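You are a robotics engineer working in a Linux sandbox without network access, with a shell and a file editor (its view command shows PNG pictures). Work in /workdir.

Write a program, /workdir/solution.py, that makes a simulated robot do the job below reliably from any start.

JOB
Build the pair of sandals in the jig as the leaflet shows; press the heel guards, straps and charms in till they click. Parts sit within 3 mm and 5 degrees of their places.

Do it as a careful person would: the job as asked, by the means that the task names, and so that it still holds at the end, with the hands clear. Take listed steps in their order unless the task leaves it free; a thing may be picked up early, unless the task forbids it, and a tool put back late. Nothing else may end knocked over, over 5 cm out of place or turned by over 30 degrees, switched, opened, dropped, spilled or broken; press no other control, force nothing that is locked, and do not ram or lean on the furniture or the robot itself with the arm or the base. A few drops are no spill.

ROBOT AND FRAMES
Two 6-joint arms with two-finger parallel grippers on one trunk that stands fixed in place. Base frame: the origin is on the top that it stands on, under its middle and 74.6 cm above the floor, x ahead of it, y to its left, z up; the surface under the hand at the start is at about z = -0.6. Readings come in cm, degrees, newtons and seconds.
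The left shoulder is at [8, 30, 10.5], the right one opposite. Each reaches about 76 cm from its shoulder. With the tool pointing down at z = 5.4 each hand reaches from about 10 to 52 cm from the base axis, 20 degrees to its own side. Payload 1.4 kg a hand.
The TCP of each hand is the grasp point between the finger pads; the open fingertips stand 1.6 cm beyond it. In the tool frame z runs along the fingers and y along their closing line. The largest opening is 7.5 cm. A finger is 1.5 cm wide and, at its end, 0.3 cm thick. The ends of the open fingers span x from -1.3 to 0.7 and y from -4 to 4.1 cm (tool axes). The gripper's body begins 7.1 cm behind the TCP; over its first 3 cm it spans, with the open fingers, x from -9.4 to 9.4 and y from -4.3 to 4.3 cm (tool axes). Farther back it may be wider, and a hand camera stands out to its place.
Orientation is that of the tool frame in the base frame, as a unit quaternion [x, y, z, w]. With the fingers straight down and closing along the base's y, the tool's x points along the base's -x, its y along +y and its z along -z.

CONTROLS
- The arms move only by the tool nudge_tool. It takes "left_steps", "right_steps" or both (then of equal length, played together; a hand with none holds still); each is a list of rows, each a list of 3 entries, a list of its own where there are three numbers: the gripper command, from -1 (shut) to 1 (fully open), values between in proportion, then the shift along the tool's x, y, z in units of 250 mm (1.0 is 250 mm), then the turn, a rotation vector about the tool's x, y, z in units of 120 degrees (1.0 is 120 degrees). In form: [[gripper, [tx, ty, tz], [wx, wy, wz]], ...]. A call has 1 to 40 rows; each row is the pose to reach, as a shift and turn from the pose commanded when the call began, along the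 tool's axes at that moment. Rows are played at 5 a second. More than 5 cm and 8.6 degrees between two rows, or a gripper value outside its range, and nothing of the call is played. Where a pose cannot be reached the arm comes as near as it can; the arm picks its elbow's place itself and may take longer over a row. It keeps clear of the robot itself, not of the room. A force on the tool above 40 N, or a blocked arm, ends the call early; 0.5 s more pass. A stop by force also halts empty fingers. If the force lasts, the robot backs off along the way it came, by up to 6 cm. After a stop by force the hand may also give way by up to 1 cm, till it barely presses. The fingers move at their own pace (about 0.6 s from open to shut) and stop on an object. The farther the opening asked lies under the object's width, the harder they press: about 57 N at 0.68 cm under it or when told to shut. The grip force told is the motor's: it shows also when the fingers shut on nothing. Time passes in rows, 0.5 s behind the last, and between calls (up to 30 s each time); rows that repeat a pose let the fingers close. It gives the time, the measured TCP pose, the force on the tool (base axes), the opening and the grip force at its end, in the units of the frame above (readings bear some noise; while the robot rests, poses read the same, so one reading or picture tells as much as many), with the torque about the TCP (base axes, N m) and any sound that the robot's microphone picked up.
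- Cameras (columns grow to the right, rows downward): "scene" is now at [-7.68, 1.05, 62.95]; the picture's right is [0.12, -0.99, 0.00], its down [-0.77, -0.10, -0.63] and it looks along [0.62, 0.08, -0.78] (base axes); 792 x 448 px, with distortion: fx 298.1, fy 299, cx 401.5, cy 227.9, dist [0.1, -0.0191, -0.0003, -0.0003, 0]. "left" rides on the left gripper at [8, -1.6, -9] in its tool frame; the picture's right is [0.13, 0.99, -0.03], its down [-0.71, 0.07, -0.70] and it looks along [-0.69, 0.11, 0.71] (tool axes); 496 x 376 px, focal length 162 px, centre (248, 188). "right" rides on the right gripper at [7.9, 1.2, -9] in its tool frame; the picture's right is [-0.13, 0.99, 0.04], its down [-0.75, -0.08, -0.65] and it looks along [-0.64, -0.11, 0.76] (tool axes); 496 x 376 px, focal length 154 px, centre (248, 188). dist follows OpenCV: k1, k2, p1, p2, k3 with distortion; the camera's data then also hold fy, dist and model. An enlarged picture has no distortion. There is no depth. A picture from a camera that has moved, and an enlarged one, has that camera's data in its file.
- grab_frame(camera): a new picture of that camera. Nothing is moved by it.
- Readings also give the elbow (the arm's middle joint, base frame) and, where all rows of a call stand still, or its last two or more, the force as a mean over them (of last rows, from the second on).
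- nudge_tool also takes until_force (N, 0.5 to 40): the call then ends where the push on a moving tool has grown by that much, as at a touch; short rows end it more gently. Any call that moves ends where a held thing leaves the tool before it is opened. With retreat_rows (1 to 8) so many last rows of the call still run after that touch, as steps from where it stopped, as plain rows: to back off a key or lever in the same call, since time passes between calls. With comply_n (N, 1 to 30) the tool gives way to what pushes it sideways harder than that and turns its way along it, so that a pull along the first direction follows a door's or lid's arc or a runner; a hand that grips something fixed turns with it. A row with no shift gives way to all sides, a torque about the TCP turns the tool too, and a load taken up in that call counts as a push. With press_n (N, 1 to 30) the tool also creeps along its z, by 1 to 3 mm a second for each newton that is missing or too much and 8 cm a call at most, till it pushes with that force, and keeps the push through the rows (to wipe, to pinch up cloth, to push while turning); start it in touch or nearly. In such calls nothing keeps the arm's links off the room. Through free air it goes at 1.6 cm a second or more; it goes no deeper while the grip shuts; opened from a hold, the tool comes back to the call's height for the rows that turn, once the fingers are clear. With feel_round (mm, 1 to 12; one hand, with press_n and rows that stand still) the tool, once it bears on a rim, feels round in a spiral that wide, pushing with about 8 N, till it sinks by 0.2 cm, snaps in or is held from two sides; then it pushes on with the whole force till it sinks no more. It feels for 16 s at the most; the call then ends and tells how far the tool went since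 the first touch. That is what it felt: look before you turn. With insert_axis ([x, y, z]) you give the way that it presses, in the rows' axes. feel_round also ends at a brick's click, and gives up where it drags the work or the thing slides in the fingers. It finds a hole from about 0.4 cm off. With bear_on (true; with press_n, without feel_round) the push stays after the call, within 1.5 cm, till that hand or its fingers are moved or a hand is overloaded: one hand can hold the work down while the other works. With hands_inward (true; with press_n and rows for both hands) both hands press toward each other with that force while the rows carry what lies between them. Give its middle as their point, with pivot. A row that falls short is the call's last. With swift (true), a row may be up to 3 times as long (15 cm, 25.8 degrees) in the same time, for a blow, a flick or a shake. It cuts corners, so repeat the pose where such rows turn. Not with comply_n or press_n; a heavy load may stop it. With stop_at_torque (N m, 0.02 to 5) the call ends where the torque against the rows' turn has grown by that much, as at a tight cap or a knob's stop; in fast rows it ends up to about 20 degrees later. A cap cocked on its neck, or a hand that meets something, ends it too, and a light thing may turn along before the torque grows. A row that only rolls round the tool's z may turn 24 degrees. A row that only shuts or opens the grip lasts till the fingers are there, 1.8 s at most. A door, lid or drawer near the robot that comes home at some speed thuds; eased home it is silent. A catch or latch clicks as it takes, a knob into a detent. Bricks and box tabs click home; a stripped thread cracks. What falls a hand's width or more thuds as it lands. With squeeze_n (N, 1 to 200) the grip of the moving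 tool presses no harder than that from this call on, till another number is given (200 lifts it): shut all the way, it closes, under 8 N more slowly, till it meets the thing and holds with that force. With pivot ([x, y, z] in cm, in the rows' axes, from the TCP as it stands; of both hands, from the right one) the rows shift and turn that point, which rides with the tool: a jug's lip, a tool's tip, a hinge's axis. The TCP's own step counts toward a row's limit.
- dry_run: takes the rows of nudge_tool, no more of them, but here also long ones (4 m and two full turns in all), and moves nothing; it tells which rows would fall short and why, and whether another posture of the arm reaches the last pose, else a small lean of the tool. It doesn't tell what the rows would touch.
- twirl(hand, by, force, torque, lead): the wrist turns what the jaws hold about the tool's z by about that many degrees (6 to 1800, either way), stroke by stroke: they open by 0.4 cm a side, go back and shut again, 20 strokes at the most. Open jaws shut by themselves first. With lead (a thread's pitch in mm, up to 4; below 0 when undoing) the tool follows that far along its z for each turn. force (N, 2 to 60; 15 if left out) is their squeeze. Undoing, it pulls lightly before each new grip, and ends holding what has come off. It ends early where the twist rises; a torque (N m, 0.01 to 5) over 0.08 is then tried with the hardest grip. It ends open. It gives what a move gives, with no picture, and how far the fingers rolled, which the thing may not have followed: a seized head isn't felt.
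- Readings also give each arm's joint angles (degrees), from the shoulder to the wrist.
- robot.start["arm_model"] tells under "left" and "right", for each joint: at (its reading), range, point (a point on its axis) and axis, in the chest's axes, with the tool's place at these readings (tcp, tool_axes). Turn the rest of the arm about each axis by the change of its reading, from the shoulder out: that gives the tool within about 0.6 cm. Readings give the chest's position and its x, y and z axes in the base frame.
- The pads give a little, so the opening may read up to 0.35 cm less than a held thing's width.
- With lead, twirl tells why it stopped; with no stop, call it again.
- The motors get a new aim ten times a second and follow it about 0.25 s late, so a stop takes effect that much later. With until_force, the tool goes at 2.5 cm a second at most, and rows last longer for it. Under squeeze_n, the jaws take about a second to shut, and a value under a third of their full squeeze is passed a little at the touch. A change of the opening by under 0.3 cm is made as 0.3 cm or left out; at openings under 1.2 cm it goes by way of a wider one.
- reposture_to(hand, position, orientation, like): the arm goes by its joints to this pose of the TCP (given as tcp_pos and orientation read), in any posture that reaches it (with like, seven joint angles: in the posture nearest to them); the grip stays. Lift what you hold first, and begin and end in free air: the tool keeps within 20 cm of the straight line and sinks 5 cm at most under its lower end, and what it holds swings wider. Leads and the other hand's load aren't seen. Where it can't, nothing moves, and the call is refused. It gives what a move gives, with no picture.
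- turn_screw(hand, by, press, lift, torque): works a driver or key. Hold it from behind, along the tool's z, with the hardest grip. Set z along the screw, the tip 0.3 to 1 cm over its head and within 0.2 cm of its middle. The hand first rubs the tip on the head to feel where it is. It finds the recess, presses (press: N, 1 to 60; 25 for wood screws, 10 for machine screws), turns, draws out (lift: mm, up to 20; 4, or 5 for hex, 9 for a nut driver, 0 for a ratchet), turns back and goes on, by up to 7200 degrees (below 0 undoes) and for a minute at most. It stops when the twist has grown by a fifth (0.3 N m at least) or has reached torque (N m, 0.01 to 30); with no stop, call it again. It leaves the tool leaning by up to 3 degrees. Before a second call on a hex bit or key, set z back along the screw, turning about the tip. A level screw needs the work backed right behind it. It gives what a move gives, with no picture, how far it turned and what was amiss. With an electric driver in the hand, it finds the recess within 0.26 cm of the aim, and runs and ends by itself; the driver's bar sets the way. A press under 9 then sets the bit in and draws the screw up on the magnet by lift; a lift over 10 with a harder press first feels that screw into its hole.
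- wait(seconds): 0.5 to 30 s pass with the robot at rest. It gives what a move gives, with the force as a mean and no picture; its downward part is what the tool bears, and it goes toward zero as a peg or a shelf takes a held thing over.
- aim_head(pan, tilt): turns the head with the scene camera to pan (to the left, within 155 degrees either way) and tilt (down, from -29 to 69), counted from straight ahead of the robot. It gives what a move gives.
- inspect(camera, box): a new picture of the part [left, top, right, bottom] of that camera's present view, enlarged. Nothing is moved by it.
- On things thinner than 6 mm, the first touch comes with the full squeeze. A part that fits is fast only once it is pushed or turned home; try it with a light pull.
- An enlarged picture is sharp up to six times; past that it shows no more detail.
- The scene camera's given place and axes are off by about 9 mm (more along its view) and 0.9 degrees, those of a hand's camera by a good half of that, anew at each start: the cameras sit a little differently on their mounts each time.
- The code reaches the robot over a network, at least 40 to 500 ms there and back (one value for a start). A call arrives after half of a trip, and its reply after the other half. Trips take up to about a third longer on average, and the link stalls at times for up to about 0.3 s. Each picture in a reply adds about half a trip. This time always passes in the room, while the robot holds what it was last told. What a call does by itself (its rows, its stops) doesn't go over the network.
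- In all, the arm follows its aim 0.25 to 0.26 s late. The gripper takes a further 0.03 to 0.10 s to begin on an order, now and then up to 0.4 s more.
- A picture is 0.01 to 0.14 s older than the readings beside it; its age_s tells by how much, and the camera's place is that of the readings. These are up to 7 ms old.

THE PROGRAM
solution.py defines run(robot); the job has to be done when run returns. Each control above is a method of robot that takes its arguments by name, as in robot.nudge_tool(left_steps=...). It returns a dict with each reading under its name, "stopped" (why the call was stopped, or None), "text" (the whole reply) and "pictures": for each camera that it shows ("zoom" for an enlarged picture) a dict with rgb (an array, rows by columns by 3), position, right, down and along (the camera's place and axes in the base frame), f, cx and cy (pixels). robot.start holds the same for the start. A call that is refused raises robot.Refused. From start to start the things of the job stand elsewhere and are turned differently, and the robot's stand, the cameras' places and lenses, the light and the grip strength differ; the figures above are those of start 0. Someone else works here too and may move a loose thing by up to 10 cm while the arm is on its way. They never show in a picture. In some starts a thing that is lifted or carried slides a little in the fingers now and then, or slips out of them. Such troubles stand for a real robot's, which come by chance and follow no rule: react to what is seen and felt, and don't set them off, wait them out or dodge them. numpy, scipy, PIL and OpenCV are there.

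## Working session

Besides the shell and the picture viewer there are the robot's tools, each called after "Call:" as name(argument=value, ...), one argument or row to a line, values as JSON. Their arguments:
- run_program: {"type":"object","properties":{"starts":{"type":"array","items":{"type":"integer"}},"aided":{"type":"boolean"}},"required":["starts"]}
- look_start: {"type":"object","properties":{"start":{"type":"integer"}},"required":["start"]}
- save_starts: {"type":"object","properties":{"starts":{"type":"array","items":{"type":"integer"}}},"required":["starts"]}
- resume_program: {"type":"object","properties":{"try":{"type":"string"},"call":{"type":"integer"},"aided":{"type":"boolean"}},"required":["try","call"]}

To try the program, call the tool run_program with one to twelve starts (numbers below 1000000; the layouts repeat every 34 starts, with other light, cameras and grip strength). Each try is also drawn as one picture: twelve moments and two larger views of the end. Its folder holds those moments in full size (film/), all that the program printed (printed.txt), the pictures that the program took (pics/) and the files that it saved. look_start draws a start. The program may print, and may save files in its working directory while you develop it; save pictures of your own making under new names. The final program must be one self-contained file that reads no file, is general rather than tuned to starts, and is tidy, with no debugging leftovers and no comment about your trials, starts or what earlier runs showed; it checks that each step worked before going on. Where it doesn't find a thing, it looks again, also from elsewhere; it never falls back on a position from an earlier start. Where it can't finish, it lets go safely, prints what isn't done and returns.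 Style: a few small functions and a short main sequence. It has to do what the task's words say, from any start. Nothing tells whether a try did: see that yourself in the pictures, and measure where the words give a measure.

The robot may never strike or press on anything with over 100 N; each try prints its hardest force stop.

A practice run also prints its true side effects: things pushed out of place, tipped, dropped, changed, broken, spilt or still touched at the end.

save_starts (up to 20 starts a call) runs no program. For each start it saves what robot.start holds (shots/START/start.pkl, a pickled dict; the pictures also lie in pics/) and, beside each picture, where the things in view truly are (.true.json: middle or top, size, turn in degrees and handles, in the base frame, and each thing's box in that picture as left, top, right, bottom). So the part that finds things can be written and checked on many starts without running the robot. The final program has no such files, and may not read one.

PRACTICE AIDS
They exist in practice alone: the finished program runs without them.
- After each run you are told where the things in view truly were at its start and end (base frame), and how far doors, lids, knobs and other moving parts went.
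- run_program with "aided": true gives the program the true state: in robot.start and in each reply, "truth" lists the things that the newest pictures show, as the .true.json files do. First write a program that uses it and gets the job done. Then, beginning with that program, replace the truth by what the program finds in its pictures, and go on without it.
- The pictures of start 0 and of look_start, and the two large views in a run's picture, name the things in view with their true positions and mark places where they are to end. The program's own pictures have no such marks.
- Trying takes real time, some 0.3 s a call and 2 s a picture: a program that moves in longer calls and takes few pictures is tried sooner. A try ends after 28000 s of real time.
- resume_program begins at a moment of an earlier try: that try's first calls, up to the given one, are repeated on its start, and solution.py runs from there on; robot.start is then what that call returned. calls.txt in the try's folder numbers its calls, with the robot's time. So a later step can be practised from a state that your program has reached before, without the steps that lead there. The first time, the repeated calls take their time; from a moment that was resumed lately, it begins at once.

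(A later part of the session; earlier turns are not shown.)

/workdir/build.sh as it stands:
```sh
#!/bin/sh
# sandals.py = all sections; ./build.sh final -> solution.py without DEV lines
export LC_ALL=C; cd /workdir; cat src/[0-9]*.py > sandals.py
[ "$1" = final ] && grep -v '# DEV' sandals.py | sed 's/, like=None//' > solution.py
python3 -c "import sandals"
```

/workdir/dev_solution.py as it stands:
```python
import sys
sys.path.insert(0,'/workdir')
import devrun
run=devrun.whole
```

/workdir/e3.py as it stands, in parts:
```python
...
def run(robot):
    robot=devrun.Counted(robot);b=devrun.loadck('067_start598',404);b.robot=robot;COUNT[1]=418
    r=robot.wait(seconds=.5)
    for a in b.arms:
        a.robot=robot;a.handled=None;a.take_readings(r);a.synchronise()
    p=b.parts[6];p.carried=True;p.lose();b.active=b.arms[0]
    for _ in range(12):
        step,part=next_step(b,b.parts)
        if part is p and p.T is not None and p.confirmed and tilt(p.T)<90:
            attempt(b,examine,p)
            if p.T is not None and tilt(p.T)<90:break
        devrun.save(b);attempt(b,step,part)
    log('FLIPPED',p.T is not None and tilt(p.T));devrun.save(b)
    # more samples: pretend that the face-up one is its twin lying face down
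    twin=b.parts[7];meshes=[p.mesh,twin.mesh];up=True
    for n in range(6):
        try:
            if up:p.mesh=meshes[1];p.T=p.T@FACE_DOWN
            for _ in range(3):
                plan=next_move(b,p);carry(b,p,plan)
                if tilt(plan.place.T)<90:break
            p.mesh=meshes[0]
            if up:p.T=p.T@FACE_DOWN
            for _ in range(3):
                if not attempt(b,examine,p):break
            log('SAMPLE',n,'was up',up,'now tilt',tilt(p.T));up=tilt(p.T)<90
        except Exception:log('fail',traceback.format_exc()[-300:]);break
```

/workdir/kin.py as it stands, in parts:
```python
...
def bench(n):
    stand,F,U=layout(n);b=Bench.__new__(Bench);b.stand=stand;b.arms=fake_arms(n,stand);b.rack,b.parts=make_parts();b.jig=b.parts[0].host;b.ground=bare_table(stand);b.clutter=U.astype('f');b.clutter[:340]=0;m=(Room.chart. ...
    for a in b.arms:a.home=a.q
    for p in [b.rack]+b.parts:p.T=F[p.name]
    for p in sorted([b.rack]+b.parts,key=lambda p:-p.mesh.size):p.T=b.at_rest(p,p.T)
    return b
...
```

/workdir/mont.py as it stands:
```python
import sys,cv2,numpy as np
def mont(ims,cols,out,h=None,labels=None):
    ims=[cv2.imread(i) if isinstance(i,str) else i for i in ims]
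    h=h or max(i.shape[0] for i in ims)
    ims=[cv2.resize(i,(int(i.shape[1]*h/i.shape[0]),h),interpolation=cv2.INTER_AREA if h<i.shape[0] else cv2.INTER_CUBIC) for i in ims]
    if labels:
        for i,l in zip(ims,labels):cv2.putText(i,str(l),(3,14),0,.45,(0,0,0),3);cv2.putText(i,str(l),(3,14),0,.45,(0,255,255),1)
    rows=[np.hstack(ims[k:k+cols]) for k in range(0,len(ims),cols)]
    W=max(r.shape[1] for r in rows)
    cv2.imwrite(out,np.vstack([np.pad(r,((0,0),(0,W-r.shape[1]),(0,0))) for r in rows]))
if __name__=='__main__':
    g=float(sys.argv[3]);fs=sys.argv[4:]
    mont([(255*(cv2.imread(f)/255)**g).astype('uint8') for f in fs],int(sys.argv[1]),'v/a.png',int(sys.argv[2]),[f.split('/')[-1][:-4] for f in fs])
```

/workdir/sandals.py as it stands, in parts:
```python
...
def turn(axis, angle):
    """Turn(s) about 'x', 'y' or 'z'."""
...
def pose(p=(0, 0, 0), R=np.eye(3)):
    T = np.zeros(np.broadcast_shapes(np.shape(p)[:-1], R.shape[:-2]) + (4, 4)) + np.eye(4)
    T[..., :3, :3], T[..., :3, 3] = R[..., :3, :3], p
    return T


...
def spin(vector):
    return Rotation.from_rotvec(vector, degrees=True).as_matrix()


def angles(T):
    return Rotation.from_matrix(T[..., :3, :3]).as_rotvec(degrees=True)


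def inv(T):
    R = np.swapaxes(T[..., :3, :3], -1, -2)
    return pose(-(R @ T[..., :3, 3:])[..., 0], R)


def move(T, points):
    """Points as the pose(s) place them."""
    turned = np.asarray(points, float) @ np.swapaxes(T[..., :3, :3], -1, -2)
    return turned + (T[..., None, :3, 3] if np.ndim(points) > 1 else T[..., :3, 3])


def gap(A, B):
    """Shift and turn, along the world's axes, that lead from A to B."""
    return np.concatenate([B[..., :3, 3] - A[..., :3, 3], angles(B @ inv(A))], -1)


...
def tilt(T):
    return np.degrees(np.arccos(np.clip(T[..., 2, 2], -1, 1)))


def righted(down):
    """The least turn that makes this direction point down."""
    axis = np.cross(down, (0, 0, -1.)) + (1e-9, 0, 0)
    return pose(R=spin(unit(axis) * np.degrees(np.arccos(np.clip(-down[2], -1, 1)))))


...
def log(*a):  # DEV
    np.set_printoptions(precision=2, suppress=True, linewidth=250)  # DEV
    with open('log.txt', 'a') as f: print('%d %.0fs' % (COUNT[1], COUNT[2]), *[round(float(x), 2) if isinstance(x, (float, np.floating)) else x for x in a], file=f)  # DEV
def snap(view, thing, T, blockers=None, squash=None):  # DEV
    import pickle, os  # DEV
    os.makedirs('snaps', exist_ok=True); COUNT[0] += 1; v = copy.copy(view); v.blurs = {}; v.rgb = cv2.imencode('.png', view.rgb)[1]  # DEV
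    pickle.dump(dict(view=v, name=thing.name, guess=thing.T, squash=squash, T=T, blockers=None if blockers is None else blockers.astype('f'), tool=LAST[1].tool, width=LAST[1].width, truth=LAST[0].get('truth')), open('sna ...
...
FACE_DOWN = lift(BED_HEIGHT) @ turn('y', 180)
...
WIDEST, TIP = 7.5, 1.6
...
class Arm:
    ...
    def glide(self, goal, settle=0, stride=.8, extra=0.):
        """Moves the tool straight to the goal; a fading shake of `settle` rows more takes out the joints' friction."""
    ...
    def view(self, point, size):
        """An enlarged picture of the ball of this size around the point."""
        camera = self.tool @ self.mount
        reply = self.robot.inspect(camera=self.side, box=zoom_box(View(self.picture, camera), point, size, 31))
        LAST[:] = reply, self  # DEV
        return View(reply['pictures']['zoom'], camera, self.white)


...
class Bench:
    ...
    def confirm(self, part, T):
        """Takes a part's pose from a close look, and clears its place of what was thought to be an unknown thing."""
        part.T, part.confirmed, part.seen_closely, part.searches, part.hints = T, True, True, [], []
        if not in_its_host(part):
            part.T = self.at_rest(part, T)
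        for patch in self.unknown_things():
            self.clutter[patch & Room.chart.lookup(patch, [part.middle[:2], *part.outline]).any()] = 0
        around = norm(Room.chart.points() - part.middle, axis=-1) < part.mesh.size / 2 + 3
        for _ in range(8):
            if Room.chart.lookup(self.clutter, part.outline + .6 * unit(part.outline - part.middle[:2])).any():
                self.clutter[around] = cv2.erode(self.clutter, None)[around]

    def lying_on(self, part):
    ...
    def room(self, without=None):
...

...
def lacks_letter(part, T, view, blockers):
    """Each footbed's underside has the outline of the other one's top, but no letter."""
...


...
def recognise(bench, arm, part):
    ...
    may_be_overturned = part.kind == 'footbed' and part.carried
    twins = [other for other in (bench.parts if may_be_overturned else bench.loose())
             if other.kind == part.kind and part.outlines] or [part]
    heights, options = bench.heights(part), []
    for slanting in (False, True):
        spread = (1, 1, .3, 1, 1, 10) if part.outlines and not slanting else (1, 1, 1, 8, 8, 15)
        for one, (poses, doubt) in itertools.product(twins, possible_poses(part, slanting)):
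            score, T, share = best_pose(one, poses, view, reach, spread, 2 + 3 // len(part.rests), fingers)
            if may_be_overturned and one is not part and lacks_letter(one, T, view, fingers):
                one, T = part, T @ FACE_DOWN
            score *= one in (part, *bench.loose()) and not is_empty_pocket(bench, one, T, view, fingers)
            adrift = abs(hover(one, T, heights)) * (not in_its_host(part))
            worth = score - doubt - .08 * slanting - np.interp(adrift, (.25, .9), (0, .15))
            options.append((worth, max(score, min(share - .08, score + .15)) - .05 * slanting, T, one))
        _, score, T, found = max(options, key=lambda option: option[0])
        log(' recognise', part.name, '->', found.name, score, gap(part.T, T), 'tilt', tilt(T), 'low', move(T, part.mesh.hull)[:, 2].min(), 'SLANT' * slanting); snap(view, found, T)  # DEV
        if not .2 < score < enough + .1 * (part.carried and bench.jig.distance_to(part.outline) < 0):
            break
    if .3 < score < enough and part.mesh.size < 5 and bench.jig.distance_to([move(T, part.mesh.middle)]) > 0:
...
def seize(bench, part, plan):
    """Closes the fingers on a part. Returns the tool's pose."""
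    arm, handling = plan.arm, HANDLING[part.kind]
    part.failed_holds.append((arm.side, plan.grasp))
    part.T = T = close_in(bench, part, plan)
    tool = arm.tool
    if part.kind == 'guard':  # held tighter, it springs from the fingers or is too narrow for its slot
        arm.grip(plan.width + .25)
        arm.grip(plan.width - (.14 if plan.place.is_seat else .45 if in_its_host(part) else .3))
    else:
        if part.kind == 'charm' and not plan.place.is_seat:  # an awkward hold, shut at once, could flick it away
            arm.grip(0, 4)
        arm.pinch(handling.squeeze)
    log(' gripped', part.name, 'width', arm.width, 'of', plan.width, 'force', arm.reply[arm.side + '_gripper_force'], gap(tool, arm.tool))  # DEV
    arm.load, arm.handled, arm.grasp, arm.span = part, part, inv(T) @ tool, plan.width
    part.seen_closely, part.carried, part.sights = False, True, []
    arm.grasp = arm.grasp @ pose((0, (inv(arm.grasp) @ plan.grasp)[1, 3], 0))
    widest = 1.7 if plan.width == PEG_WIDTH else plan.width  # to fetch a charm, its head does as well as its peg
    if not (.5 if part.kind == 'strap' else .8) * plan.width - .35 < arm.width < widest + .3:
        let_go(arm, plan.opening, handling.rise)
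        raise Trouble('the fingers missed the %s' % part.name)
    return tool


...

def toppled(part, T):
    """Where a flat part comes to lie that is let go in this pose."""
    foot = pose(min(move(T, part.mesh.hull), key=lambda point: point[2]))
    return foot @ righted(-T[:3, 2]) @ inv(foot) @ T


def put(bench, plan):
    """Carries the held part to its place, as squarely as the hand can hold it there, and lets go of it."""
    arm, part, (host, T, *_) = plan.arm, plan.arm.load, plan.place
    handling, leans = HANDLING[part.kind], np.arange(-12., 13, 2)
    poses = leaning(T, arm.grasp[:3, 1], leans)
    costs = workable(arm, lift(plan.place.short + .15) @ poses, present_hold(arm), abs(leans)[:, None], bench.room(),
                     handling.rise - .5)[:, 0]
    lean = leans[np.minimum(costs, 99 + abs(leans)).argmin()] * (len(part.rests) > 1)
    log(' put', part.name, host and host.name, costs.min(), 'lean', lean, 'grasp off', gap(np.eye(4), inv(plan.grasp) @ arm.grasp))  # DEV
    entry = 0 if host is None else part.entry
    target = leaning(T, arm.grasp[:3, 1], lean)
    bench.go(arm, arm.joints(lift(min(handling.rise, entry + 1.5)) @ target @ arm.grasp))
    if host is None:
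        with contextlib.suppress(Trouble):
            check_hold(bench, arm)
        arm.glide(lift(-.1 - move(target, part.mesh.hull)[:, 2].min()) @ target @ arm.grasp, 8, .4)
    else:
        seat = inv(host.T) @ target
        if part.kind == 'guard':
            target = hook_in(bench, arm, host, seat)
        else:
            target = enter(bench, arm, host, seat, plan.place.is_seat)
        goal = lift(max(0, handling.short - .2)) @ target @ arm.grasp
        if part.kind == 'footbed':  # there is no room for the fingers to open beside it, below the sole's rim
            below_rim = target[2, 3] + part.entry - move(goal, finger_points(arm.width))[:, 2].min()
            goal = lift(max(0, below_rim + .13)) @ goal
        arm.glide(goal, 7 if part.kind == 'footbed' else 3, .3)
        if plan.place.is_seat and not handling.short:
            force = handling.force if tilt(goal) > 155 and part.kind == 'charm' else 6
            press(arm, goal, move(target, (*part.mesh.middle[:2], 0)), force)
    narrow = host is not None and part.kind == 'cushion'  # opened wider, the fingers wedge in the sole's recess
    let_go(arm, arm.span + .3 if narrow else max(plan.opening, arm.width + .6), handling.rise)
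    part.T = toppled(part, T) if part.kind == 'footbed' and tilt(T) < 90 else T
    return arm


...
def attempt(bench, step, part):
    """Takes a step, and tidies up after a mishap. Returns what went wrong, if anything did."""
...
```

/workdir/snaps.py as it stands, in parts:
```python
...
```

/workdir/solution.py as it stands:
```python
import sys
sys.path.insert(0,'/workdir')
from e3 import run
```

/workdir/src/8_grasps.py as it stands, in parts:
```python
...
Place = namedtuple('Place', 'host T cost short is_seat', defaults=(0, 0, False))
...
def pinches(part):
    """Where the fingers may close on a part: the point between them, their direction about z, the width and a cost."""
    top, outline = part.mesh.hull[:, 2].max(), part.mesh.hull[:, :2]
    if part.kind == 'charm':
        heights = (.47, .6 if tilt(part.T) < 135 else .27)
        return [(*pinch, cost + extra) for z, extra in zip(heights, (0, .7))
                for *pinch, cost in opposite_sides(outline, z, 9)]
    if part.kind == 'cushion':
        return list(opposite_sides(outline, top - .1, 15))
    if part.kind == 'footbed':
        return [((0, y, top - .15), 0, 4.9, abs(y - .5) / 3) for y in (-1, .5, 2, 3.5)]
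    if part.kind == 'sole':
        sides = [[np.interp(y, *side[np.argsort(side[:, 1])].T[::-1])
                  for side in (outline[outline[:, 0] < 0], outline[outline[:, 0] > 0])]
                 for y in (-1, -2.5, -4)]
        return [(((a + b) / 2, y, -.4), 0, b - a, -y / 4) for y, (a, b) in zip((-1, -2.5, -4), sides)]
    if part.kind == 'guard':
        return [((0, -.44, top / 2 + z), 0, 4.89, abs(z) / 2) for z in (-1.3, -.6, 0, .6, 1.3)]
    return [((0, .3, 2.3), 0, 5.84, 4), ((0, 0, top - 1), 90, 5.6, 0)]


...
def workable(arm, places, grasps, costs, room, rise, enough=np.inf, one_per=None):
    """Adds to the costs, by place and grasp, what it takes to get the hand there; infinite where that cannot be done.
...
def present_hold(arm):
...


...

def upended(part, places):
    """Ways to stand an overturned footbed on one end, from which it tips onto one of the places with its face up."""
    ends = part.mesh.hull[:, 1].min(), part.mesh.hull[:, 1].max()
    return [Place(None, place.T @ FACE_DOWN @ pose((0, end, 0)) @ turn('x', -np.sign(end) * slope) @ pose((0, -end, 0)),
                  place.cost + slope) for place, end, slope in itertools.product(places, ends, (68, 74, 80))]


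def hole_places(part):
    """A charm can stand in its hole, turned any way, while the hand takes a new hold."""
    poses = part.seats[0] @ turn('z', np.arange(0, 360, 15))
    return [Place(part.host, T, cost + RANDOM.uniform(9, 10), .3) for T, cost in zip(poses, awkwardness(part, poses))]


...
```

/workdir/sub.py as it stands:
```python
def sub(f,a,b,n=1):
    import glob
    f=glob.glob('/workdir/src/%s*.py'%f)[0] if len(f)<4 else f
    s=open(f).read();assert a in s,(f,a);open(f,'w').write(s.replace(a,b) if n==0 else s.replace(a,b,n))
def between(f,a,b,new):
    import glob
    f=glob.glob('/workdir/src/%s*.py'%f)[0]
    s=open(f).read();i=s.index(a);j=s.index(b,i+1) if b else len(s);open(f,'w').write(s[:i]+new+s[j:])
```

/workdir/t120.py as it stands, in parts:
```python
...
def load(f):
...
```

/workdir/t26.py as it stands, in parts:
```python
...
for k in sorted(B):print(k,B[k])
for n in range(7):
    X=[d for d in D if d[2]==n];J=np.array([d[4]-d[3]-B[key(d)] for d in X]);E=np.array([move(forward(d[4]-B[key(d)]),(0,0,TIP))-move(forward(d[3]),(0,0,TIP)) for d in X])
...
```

```bash
cd /workdir; cp solution_066.py solution.py; W=150 ./L 069_start598 "SLANT\|travelled\|refit\|felt\|depth\|push" | head -90
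```

```text
423 look_over [-35.06 9.33 .] []
425 rec left footbed .69 [-.01 .05 .74 166.36 68.2 -.03] tilt 179.27 low -.23 
427 rec left footbed .64 [.01 .01 -.15 .66 .33 -.16] tilt 179.26 low -.19 
427 aside left footbed left 95.78 None [28.3 -12.97] tilt 180.0 180.0 tool .0 .0 pad [.25 1.46] w 4.9 6.0
434 gripped left footbed width 4.26 of 4.9 force 10.6 [.02 -.08 -.01 -.14 -.1 .03]
436 put left footbed None .13 lean .0 grasp off [-.09 .03 -.14 1.79 -.47 -.09]
445 rec left footbed .58 [-.11 -.05 -.3 .74 -2. .43] tilt 177.87 low -.45 
445 aside left footbed right 89.72 None [39.5 5.28] tilt 180.0 80.0 tool 42.0 58.0 pad [1.83 .45] w 4.9 6.0
452 gripped left footbed width 4.24 of 4.9 force 11.0 [.05 -.06 .03 -.06 -.11 -.1]
454 put left footbed None 1.89 lean .0 grasp off [-.05 -.03 -.02 -.22 -.13 -.13]
462 rec left footbed .16 [2.25 -1.23 .31 91.73 154.87 .31] tilt 179.8 low -.57 
464 rec left footbed .15 [-1.17 .82 .48 -.03 .83 14.02] tilt .83 low .41 
466 rec left footbed .19 [1.75 .09 -.83 .54 -.02 -.95] tilt .54 low -.89 
466 TROUBLE left footbed the left footbed is not where it was seen
468 look_over [36.28 -.31 .] []
470 rec left footbed .83 [-.01 -.07 -.04 .22 -.24 .05] tilt .06 low -.16 
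470 direct left footbed left 4.63 sole [-5. .] tilt .0 .0 tool 30.0 30.0 pad [.69 1.52] w 4.9 6.0
481 gripped left footbed width 4.34 of 4.9 force 6.9 [.02 -.01 .03 .03 -.02 -.02]
483 put left footbed left sole 1.83 lean .0 grasp off [.18 -.02 .16 -.39 .1 .14]
495 misfit left footbed .06 .07 .01 clicked False
495 aside yellow star left 10.27 None [29.72 -14.63] tilt .0 .0 tool .0 .0 pad [.07 1.3] w 1.6 2.7
506 gripped yellow star width 1.46 of 1.6 force 52.1 [.06 .04 .1 .19 -.01 .03]
508 put yellow star None .1 lean .0 grasp off [-.02 -.08 -.08 -1.37 -.59 .83]
515 rec yellow star .9 [-.04 .03 -.25 .44 -.05 -.87] tilt .44 low -.25 
517 rec right footbed .72 [-.02 .25 -.35 .52 -1.61 .87] tilt 1.69 low -.48 
517 direct right footbed left 2.5 sole [5. .] tilt .0 .0 tool .0 .0 pad [.25 1.59] w 4.9 6.0
525 gripped right footbed width 4.4 of 4.9 force 6.3 [.01 .01 .02 .01 -. -.]
527 put right footbed right sole .08 lean .0 grasp off [-.05 -.01 -.16 1.14 -.24 -.36]
528 TEXT stopped in row 5 (left hand): the held thing left the tool; the commanded pose is now the measured one
528 STOP stopped in row 5 (left hand): the held thing left the tool; the commanded pose is now the measured one [-28.6 31.17 72.87 72.79 .41 -19.59] [
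530 TROUBLE right footbed stopped in row 5 (left hand): the held thing left the tool; the commanded pose is now the measured one
532 look_over [11.84 2.1 .] []
534 rec right footbed .66 [-.14 .12 -.25 1.79 2.39 -.3] tilt 2.33 low -.58 
536 rec right footbed .64 [.11 -.02 -.17 .24 -.22 .45] tilt .32 low -.21 
536 direct right footbed left 3.59 sole [5. .] tilt .0 .0 tool 12.0 12.0 pad [.64 1.6] w 4.9 6.0
542 gripped right footbed width 4.26 of 4.9 force 10.5 [-.06 .06 . .01 -.05 .14]
544 put right footbed right sole .15 lean .0 grasp off [-.18 -.07 -. -.72 -.54 .1]
557 misfit right footbed .08 .02 .4 clicked False
559 rec orange guard .97 [.02 -.23 -.17 .59 -.45 -.37] tilt 90.13 low -.13 
559 aside orange guard left 10.96 None [29.75 -3.72] tilt 90.13 179.82 tool 39.87 49.82 pad [.28 2.27] w 4.89 5.99
566 TEXT stopped in row 3 (left hand): the held thing left the tool; the commanded pose is now the measured one
566 STOP stopped in row 3 (left hand): the held thing left the tool; the commanded pose is now the measured one [40.36 23.67 115.6 45.41 38.31 -79.48]
568 gripped orange guard width 4.58 of 4.89 force 1.8 [-.08 -. -.02 .11 -.05 .13]
570 put orange guard None 1.43 lean .0 grasp off [.07 -.08 -.18 -1.45 -.01 -1.36]
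578 rec orange guard .76 [-.46 -.04 -.13 .2 -1.05 .15] tilt 179.06 low -.15 
578 direct orange guard left 2.12 sole [-5. -5.63] tilt 180.0 180.0 tool .0 .0 pad [1.28 1.4] w 4.89 5.99
585 TEXT stopped in row 2 (left hand): the held thing left the tool; the commanded pose is now the measured one
585 STOP stopped in row 2 (left hand): the held thing left the tool; the commanded pose is now the measured one [-51.32 36.78 75.31 66.43 .62 -104.91]
587 gripped orange guard width 4.64 of 4.89 force 1.3 [. .14 .04 .04 -.27 .31]
589 put orange guard left sole .0 lean .0 grasp off [-.01 -.04 -.2 .07 -.01 -.37]
603 misfit orange guard .03 -.03 .11 clicked False
617 misfit orange guard .16 .28 .01 clicked False
617 turn_over
620 FLIPPED 1.87
620 aside left footbed left 97.54 None [24.27 -2.3] tilt 178.13 180.0 tool 1.87 .0 pad [3.58 1.65] w 4.9 6.0
626 gripped left footbed width 4.32 of 4.9 force 8.4 [-.05 -.03 -. -.08 -.04 .09]
630 put left footbed None .02 lean .0 grasp off [.1 .01 .01 .28 -.4 -.52]
635 aside left footbed left 89.64 None [30.19 3.65] tilt 180.0 80.0 tool 42.0 58.0 pad [1.83 .45] w 4.9 6.0
641 gripped left footbed width 4.28 of 4.9 force 10.0 [-.02 .01 -.02 -.01 .04 .01]
643 put left footbed None 1.92 lean .0 grasp off [.05 -.03 .16 .32 .39 .09]
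653 rec left footbed .09 [.89 -1.65 -1.78 92.01 -154.56 .38] tilt .27 low -.97 
655 rec left footbed .06 [-2.01 .4 -.36 -60.43 169.49 -.35] tilt .23 low .46 
657 rec left footbed .03 [-.49 -1.95 -.42 -1.46 1.4 -171.92] tilt 178.66 low -.6 
657 TROUBLE left footbed the left footbed is not where it was seen
659 look_over [33.41 -1.94 .] ['left footbed']
663 look_over [37.25 -38.8 .] ['left footbed']
667 look_over [. . .] ['left footbed']
669 look_over [-15.47 -21.96 -.11] ['left footbed']
672 look_over [64.18 -14.53 -.15] ['left footbed']
703 rec left footbed .79 [-.01 .02 -.13 -.48 -.22 -.66] tilt .55 low -.19 
703 SAMPLE 0 was up True now tilt .0
703 aside left footbed left 90.08 None [38.53 -3.53] tilt 180.0 80.0 tool 42.0 58.0 pad [.45 1.7] w 4.9 6.0
709 gripped left footbed width 4.25 of 4.9 force 10.1 [-.03 .13 .18 .27 -.14 .21]
711 put left footbed None 1.92 lean .0 grasp off [-.21 -.01 .17 .09 .49 -.17]
720 rec left footbed .63 [1.98 -2.25 -1.08 -157.65 86.21 -.33] tilt .38 low -.27 
720 SAMPLE 1 was up True now tilt .0
720 aside left footbed right 89.62 None [26.45 -.28] tilt 180.0 80.0 tool 42.0 58.0 pad [.72 1.45] w 4.9 6.0
726 gripped left footbed width 4.26 of 4.9 force 9.8 [.04 .03 -. -.02 -.01 -.12]
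728 put left footbed None 1.89 lean .0 grasp off [-.18 -.01 -.01 -.04 .17 .06]
736 rec left footbed .1 [-1.52 -.1 -.44 -97.04 -151.41 .03] tilt .16 low .4 
740 rec left footbed .07 [1.1 -2.01 -.09 147.88 -102.18 .27] tilt .3 low .72 
742 rec left footbed .16 [-1.41 .83 -1.08 95.84 151.98 -2.29] tilt 1.49 low -.43 
742 TROUBLE left footbed the left footbed is not where it was seen
744 look_over [23.22 -5.87 .] []
746 rec left footbed .82 [.02 .1 .01 -.19 -.48 -.28] tilt .47 low -.2 
746 SAMPLE 2 was up True now tilt .0
746 aside left footbed right 89.87 None [29.23 -2.26] tilt 180.0 80.0 tool 42.0 58.0 pad [.45 1.7] w 4.9 6.0
754 gripped left footbed width 4.28 of 4.9 force 8.4 [.12 .18 .02 .06 .05 -.22]
756 put left footbed None 1.88 lean .0 grasp off [-.08 -.04 .06 -.35 -.02 .27]
764 rec left footbed .57 [-2.77 .26 -.66 150.51 97.46 -.85] tilt .87 low .1 
```

```bash
cd /workdir; export OPENBLAS_NUM_THREADS=1; W=150 ./L 069_start598 "SLANT\|travelled" | awk '($1>454&&$1<462)||($1>643&&$1<653)||($1>711&&$1<720)||($1>728&&$1<736)||$1>756' | grep -v "rec \|look_over\|felt\|gripped"; H=230 python3 snaps.py 7 069_start598 455-461 468 644-652 659 712-720 729-735 744
```

```text
457 refit left footbed .63 [-.01 .01 .01 .21 .08 -.54]
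646 refit left footbed .69 [.01 .02 .01 .25 -.07 .69]
714 refit left footbed .71 [. -.04 .02 -.61 -.04 .39]
731 refit left footbed .64 [-.04 -.05 -.03 -.45 .43 -1.27]
759 refit left footbed .62 [-.02 -.01 -.01 -.15 .12 -.42]
764 SAMPLE 3 was up True now tilt .0
764 aside left footbed right 89.76 None [36.09 5.03] tilt 180.0 80.0 tool 42.0 58.0 pad [1.83 .45] w 4.9 6.0
767 refit left footbed .7 [-.16 .02 -.14 .2 .13 -.48]
772 refit left footbed .68 [-.15 -.08 .04 -.09 -.04 -.18]
772 put left footbed None 1.87 lean .0 grasp off [-.16 -.02 .13 -.11 -.37 -.11]
775 refit left footbed .64 [-.01 .01 .01 .12 .11 -.53]
782 SAMPLE 4 was up True now tilt .0
782 aside left footbed right 89.64 None [36.55 3.07] tilt 180.0 80.0 tool 42.0 58.0 pad [1.83 .45] w 4.9 6.0
785 refit left footbed .7 [-.01 .01 -.18 .08 -.39 -.12]
790 refit left footbed .68 [-.04 -.05 .07 -.06 -.25 -.]
790 put left footbed None 1.87 lean .0 grasp off [.06 -.03 .07 -.25 -.14 .15]
793 refit left footbed .6 [-.01 .01 .01 .3 .13 -.76]
802 TROUBLE left footbed the left footbed is not where it was seen
806 SAMPLE 5 was up True now tilt .0
```

View /workdir/v/a.png

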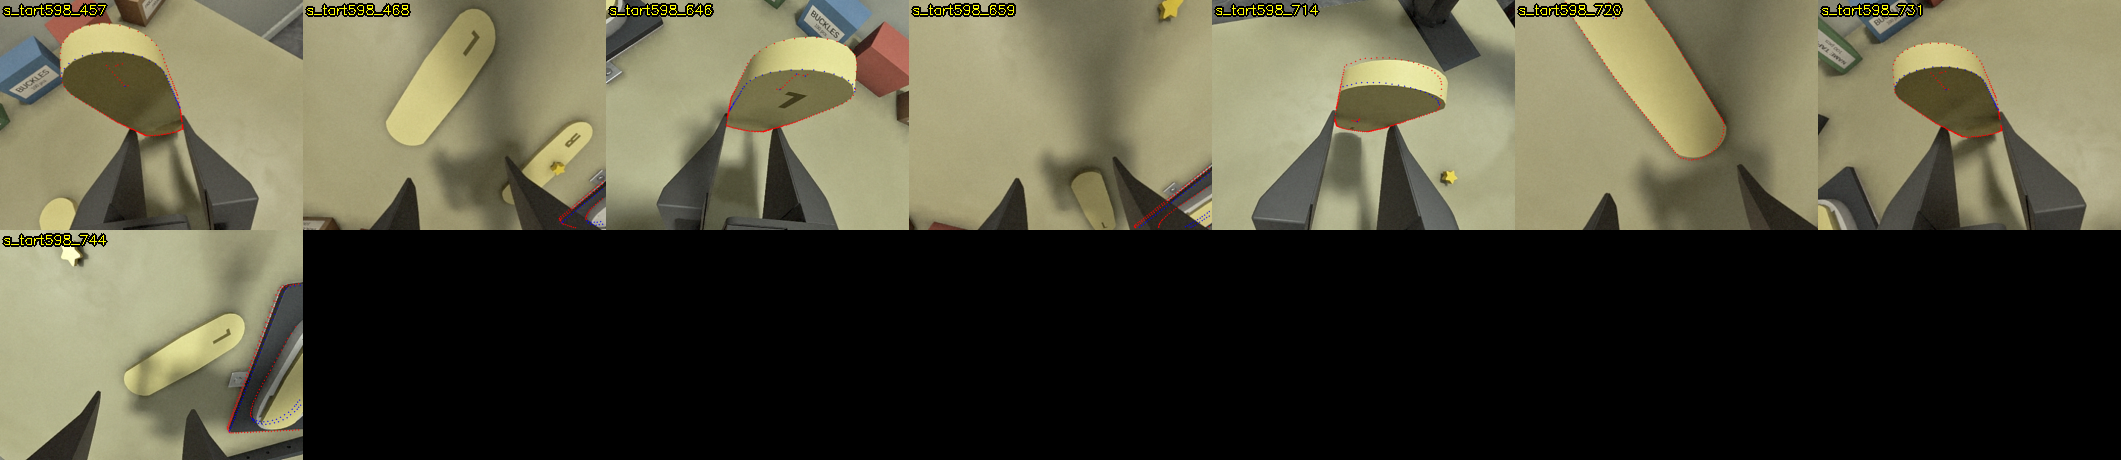

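```bash
cd /workdir; export OPENBLAS_NUM_THREADS=1; cat > ed.py <<'E'
from sub import *
sub('8_',"""        return [((0, y, top - .15), 0, 4.9, abs(y - .5) / 3) for y in (-1, .5, 2, 3.5)]
""","""        spots = (3, 4) if part.facing is FACE_DOWN else (-1, .5, 2, 3.5)
        return [((0, y, top - .15), 0, 4.9, abs(y - .5) / 3) for y in spots]
""")
between('8_','def upended(','def hole_places','''def upended(part, places):
    """Ways to stand an overturned footbed on its heel, so that it can be laid on one of the places with its face up."""
    heel = pose((0, part.mesh.hull[:, 1].min(), 0))
    return [Place(None, place.T @ FACE_DOWN @ heel @ turn('x', slope) @ inv(heel), place.cost + slope)
            for place in places for slope in (74, 80, 86)]


''')
between('9_','def toppled(','def put(','''def tip_over(bench, arm, T):
    """Leans a flat part that stands on end well back, letting it turn in the pinch. Returns where it will lie."""
    foot = pose(min(move(T, arm.load.mesh.hull), key=lambda point: point[2]))
    tipped = foot @ pose(R=spin(np.outer((.14, .28, .42, .56, .7, 1), angles(righted(-T[:3, 2]))))) @ inv(foot)
    pinch = move(T @ arm.grasp, (0, 0, TIP - .5))
    path = pose(move(tipped[:-1], pinch) - pinch) @ T
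    costs = workable(arm, path, present_hold(arm), np.zeros((len(path), 1)), bench.room(), 1)[:, 0]
    for step in path[np.isfinite(costs.cumsum())]:
        arm.glide(step @ arm.grasp, 0, .5)
    log('  tip_over', costs, arm.width, arm.reply[arm.side + '_contact_force'], gap(step @ arm.grasp, arm.tool)); snap(arm.view(move(arm.tool, (0, 0, TIP)), 22), arm.load, tipped[-1] @ T)  # DEV
    return tipped[-1] @ T


''')
sub('9_',"    part.T = toppled(part, T) if part.kind == 'footbed' and tilt(T) < 90 else T\n","    part.T = T\n")
sub('9_',"""@ target @ arm.grasp, 8, .4)
""","""@ target @ arm.grasp, 8, .4)
        if part.kind == 'footbed' and 45 < tilt(T) < 90:
            T = tip_over(bench, arm, T)
""")
sub('9_','''            if may_be_overturned and one is not part and lacks_letter(one, T, view, fingers):
                one, T = part, T @ FACE_DOWN
''','''            if may_be_overturned and lacks_letter(one, T, view, fingers):
                score, one, T = score * (one is not part), part, T @ FACE_DOWN
''')
E
python3 ed.py; ./build.sh; sed -n '/^def upended/,/^def hole/p' src/8_grasps.py; python3 t122.py 2>&1 | grep -v Warn
python3 - <<'E'
s=open('e3.py').read()
a=s.index('    for _ in range(12):');b=s.index("    log('FLIPPED'")
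s=s[:a]+'''    for _ in range(8):
        if not attempt(b,examine,p) and tilt(p.T)<90:break
        if p.T is not None:attempt(b,advance,p)
'''+s[b:]
s=s.replace("if not attempt(b,examine,p):break\n","if not attempt(b,examine,p):break\n            attempt(b,examine,p)\n").replace('range(6)','range(7)')
open('e3.py','w').write(s)
E
printf "import sys\nsys.path.insert(0,'/workdir')\nfrom e3 import run\n" > solution.py
```

```text
def upended(part, places):
    """Ways to stand an overturned footbed on its heel, so that it can be laid on one of the places with its face up."""
    heel = pose((0, part.mesh.hull[:, 1].min(), 0))
    return [Place(None, place.T @ FACE_DOWN @ heel @ turn('x', slope) @ inv(heel), place.cost + slope)
            for place in places for slope in (74, 80, 86)]


def hole_places(part):
Traceback (most recent call last):
  File "/workdir/t122.py", line 13, in <module>
    if tilt(m.place.T)<90:out.append(str(tilt(toppled(p,m.place.T)).round(1))+str(toppled(p,m.place.T)[:3,3]));break
                                              ^^^^^^^
NameError: name 'toppled' is not defined
```

Call:
resume_program(
  try="067_start598",
  call=418,
)

```text
start 598: the program ran to its end; ended at 1141 s after 145 calls; force stops 0; side effects: sandal left footbed is still touched; picture: runs/070_start598/film.png
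truly, at the start (base frame, cm): left-foot sandal sole middle [40.9, 61.3, 1.0], turned -171.0 degrees; round heel cushion middle [36.8, -16.4, 0.3], turned -126.0 degrees; square toe cushion middle [15.1, 22.5, 0.3], turned 119.0 degrees; left-foot footbed middle [49.6, 56.7, 0.4], turned 175.0 degrees; right-foot sandal sole middle [18.4, -19.2, 1.0], turned 168.0 degrees; round heel cushion middle [25.8, 42.4, 0.3], turned -131.0 degrees; square toe cushion middle [48.7, -0.3, 0.3], turned -1.0 degrees; right-foot footbed middle [37.0, 0.8, 0.4], turned -102.0 degrees; orange heel guard middle [39.6, 37.8, 1.0], turned 33.0 degrees; orange sandal strap middle [17.3, 8.9, 2.3], turned 168.0 degrees; yellow star charm middle [35.8, 2.1, 1.6], turned -75.0 degrees; blue ball charm middle [50.7, 37.5, 0.7], turned 138.0 degrees; white cloud charm middle [45.4, 38.5, 0.5], turned 71.0 degrees; teal heel guard middle [63.6, 11.8, 1.0], turned -78.0 degrees; teal sandal strap middle [12.9, 46.3, 2.3], turned -174.0 degrees; purple flower charm middle [20.8, 27.8, 0.7], turned 163.0 degrees
truly, at the end (base frame, cm): left-foot sandal sole middle [37.6, 27.7, 1.4], turned -95.0 degrees; round heel cushion middle [31.3, 18.2, 1.5], turned -95.0 degrees; square toe cushion middle [40.9, 27.3, 1.5], turned 84.0 degrees; left-foot footbed middle [13.2, -2.3, 7.8], turned -123.0 degrees; right-foot sandal sole middle [36.7, 17.6, 1.4], turned -95.0 degrees; round heel cushion middle [32.3, 28.1, 1.5], turned -128.0 degrees; square toe cushion middle [39.9, 17.4, 1.5], turned -95.0 degrees; right-foot footbed middle [37.0, 0.8, 0.4], turned -102.0 degrees; orange heel guard middle [39.6, 37.8, 1.0], turned 33.0 degrees; orange sandal strap middle [17.3, 8.9, 2.3], turned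 168.0 degrees; yellow star charm middle [35.8, 2.1, 1.6], turned -75.0 degrees; blue ball charm middle [27.0, 55.0, 0.7], turned 156.0 degrees; white cloud charm middle [45.4, 38.5, 0.5], turned 71.0 degrees; teal heel guard middle [17.5, 61.8, 1.8], turned -125.0 degrees; teal sandal strap middle [12.9, 46.3, 2.3], turned -174.0 degrees; purple flower charm middle [20.8, 27.8, 0.7], turned 163.0 degrees
```

```bash
cd /workdir; export OPENBLAS_NUM_THREADS=1; cp solution_066.py solution.py; W=170 ./L 070_start598 "SLANT\|travelled\|refit\|felt\|gripped" | head -70; H=230 python3 snaps.py 7 070_start598 $(grep tip_over runs/070_start598/log.txt | awk '$1+0>0{print $1+1}')
```

```text
423 look_over [-35.06 9.33 .] []
425 rec left footbed .69 [-.06 .1 .65 -165.61 -67.96 .1] tilt 179.21 low -.21 
427 rec left footbed .64 [.01 -.03 -.15 .64 .34 -.01] tilt 179.28 low -.19 
427 aside left footbed left 97.18 None [29.96 -14.02] tilt 180.0 180.0 tool .0 .0 pad [2.75 1.46] w 4.9 6.0
438 put left footbed None .05 lean .0 grasp off [-.06 -.02 .04 .65 .18 -.12]
447 rec left footbed .56 [-.02 -.02 .18 -.5 -1. .11] tilt 178.89 low .04 
450 rec left footbed .68 [.17 .05 -.12 .2 -.16 -.11] tilt 179.74 low -.14 
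452 rec left footbed .65 [-.03 .03 -.19 .53 -.18 -.22] tilt 179.44 low -.23 
452 aside left footbed right 90.42 None [26.85 -19.25] tilt 180.0 80.0 tool 42.0 58.0 pad [-1.41 3.37] w 4.9 6.0
462 put left footbed None 1.9 lean .0 grasp off [-.12 -.03 .07 -.18 .25 .15]
470 tip_over [1.73 1.74 1.77 1.73 inf] 4.33 [-.2, 1.0, .5] [-.11 . .35 -.05 .87 -.65]
475 rec left footbed .64 [-.18 -.3 -.21 1.16 .7 -4.87] tilt 1.36 low -.32 
475 FLIPPED .0
475 aside left footbed right 90.64 None [26.28 -20.21] tilt 180.0 80.0 tool 42.0 58.0 pad [-1.41 3.37] w 4.9 6.0
483 put left footbed None 1.9 lean .0 grasp off [-.08 -.02 .09 .3 .13 -.06]
491 tip_over [1.88 1.88 1.93 1.88 inf] 4.28 [2.7, .6, .0] [-.22 -.01 .6 -1.12 .11 -.65]
496 rec left footbed .53 [-.65 -.14 -.18 .69 .81 1.93] tilt 178.94 low -.24 
498 rec left footbed .72 [-.64 -.1 -.12 .21 .11 2.23] tilt 179.76 low -.14 
501 rec left footbed .69 [-.07 -.14 -.09 -.31 .12 -.03] tilt 179.67 low -.13 
501 SAMPLE 0 was up True now tilt 180.0
501 aside left footbed right 91.85 None [27.21 -20.13] tilt 180.0 80.0 tool 42.0 58.0 pad [-1.41 3.37] w 4.9 6.0
511 put left footbed None 1.88 lean .0 grasp off [-.1 -.03 .14 -.21 -.14 .05]
519 tip_over [1.79 1.79 1.79 1.79 inf] 4.3 [-.2, -1.4, 1.0] [-.22 -.2 .78 -.48 1.12 -.68]
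524 rec left footbed .55 [-.46 -.04 -.18 .92 .86 3.27] tilt 1.26 low -.27 
526 rec left footbed .85 [-.36 .2 -.09 .23 -.05 2.99] tilt .23 low -.12 
529 rec left footbed .84 [-.1 -.23 -.1 -.15 .08 .26] tilt .17 low -.13 
529 SAMPLE 1 was up False now tilt .0
529 aside left footbed right 96.03 None [23.78 -20.57] tilt 180.0 86.0 tool 36.0 58.0 pad [1.71 3.17] w 4.9 6.0
538 put left footbed None 1.92 lean .0 grasp off [.09 -.06 -.16 -1.11 -.6 -.75]
543 tip_over [2.42 inf inf inf inf] 4.33 [-.2, -.1, .6] [-.48 -.04 .29 .26 1.96 -.32]
548 rec left footbed .59 [2.17 .87 -.27 1.11 1.58 1.66] tilt 178.07 low -.36 
550 rec left footbed .66 [-.03 -.05 -.08 -.47 .17 .06] tilt 179.5 low -.15 
550 SAMPLE 2 was up True now tilt 180.0
550 aside left footbed right 96.33 None [27.4 -21.35] tilt 180.0 86.0 tool 36.0 58.0 pad [1.71 3.17] w 4.9 6.0
559 put left footbed None 2.04 lean .0 grasp off [.1 -.06 -.03 -1.33 -.4 -.82]
563 fail gap(step @ arm.grasp, arm.tool)); snap(arm.view(move(arm.tool, (0, 0, TIP)), 22), arm.load, tipped[-1] @ T) # DEV
 ^^^^
UnboundLocalError: cannot access local variable 'step' where it is not associated with a value
```

View /workdir/v/a.png

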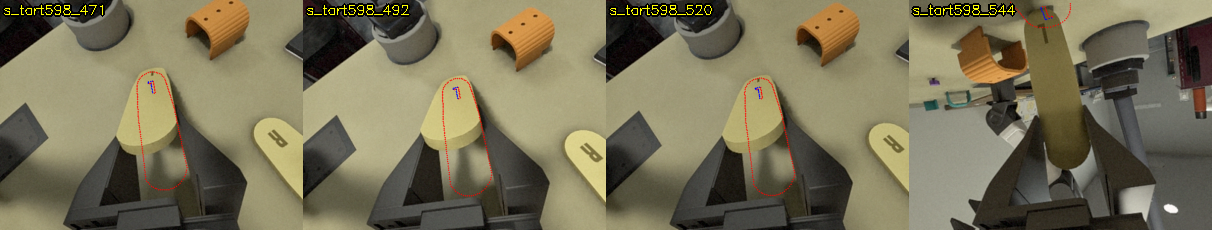

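```bash
cd /workdir; cat > ed.py <<'E'
from sub import *
sub('9_',", gap(step @ arm.grasp, arm.tool)); snap(arm.view(move(arm.tool, (0, 0, TIP)), 22), arm.load, tipped[-1] @ T)  # DEV",")  # DEV")
sub('8_',"for slope in (74, 80, 86)]","for slope in (74, 80)]")
E
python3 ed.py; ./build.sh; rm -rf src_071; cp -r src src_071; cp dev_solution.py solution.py
```

```text
(no output)
```

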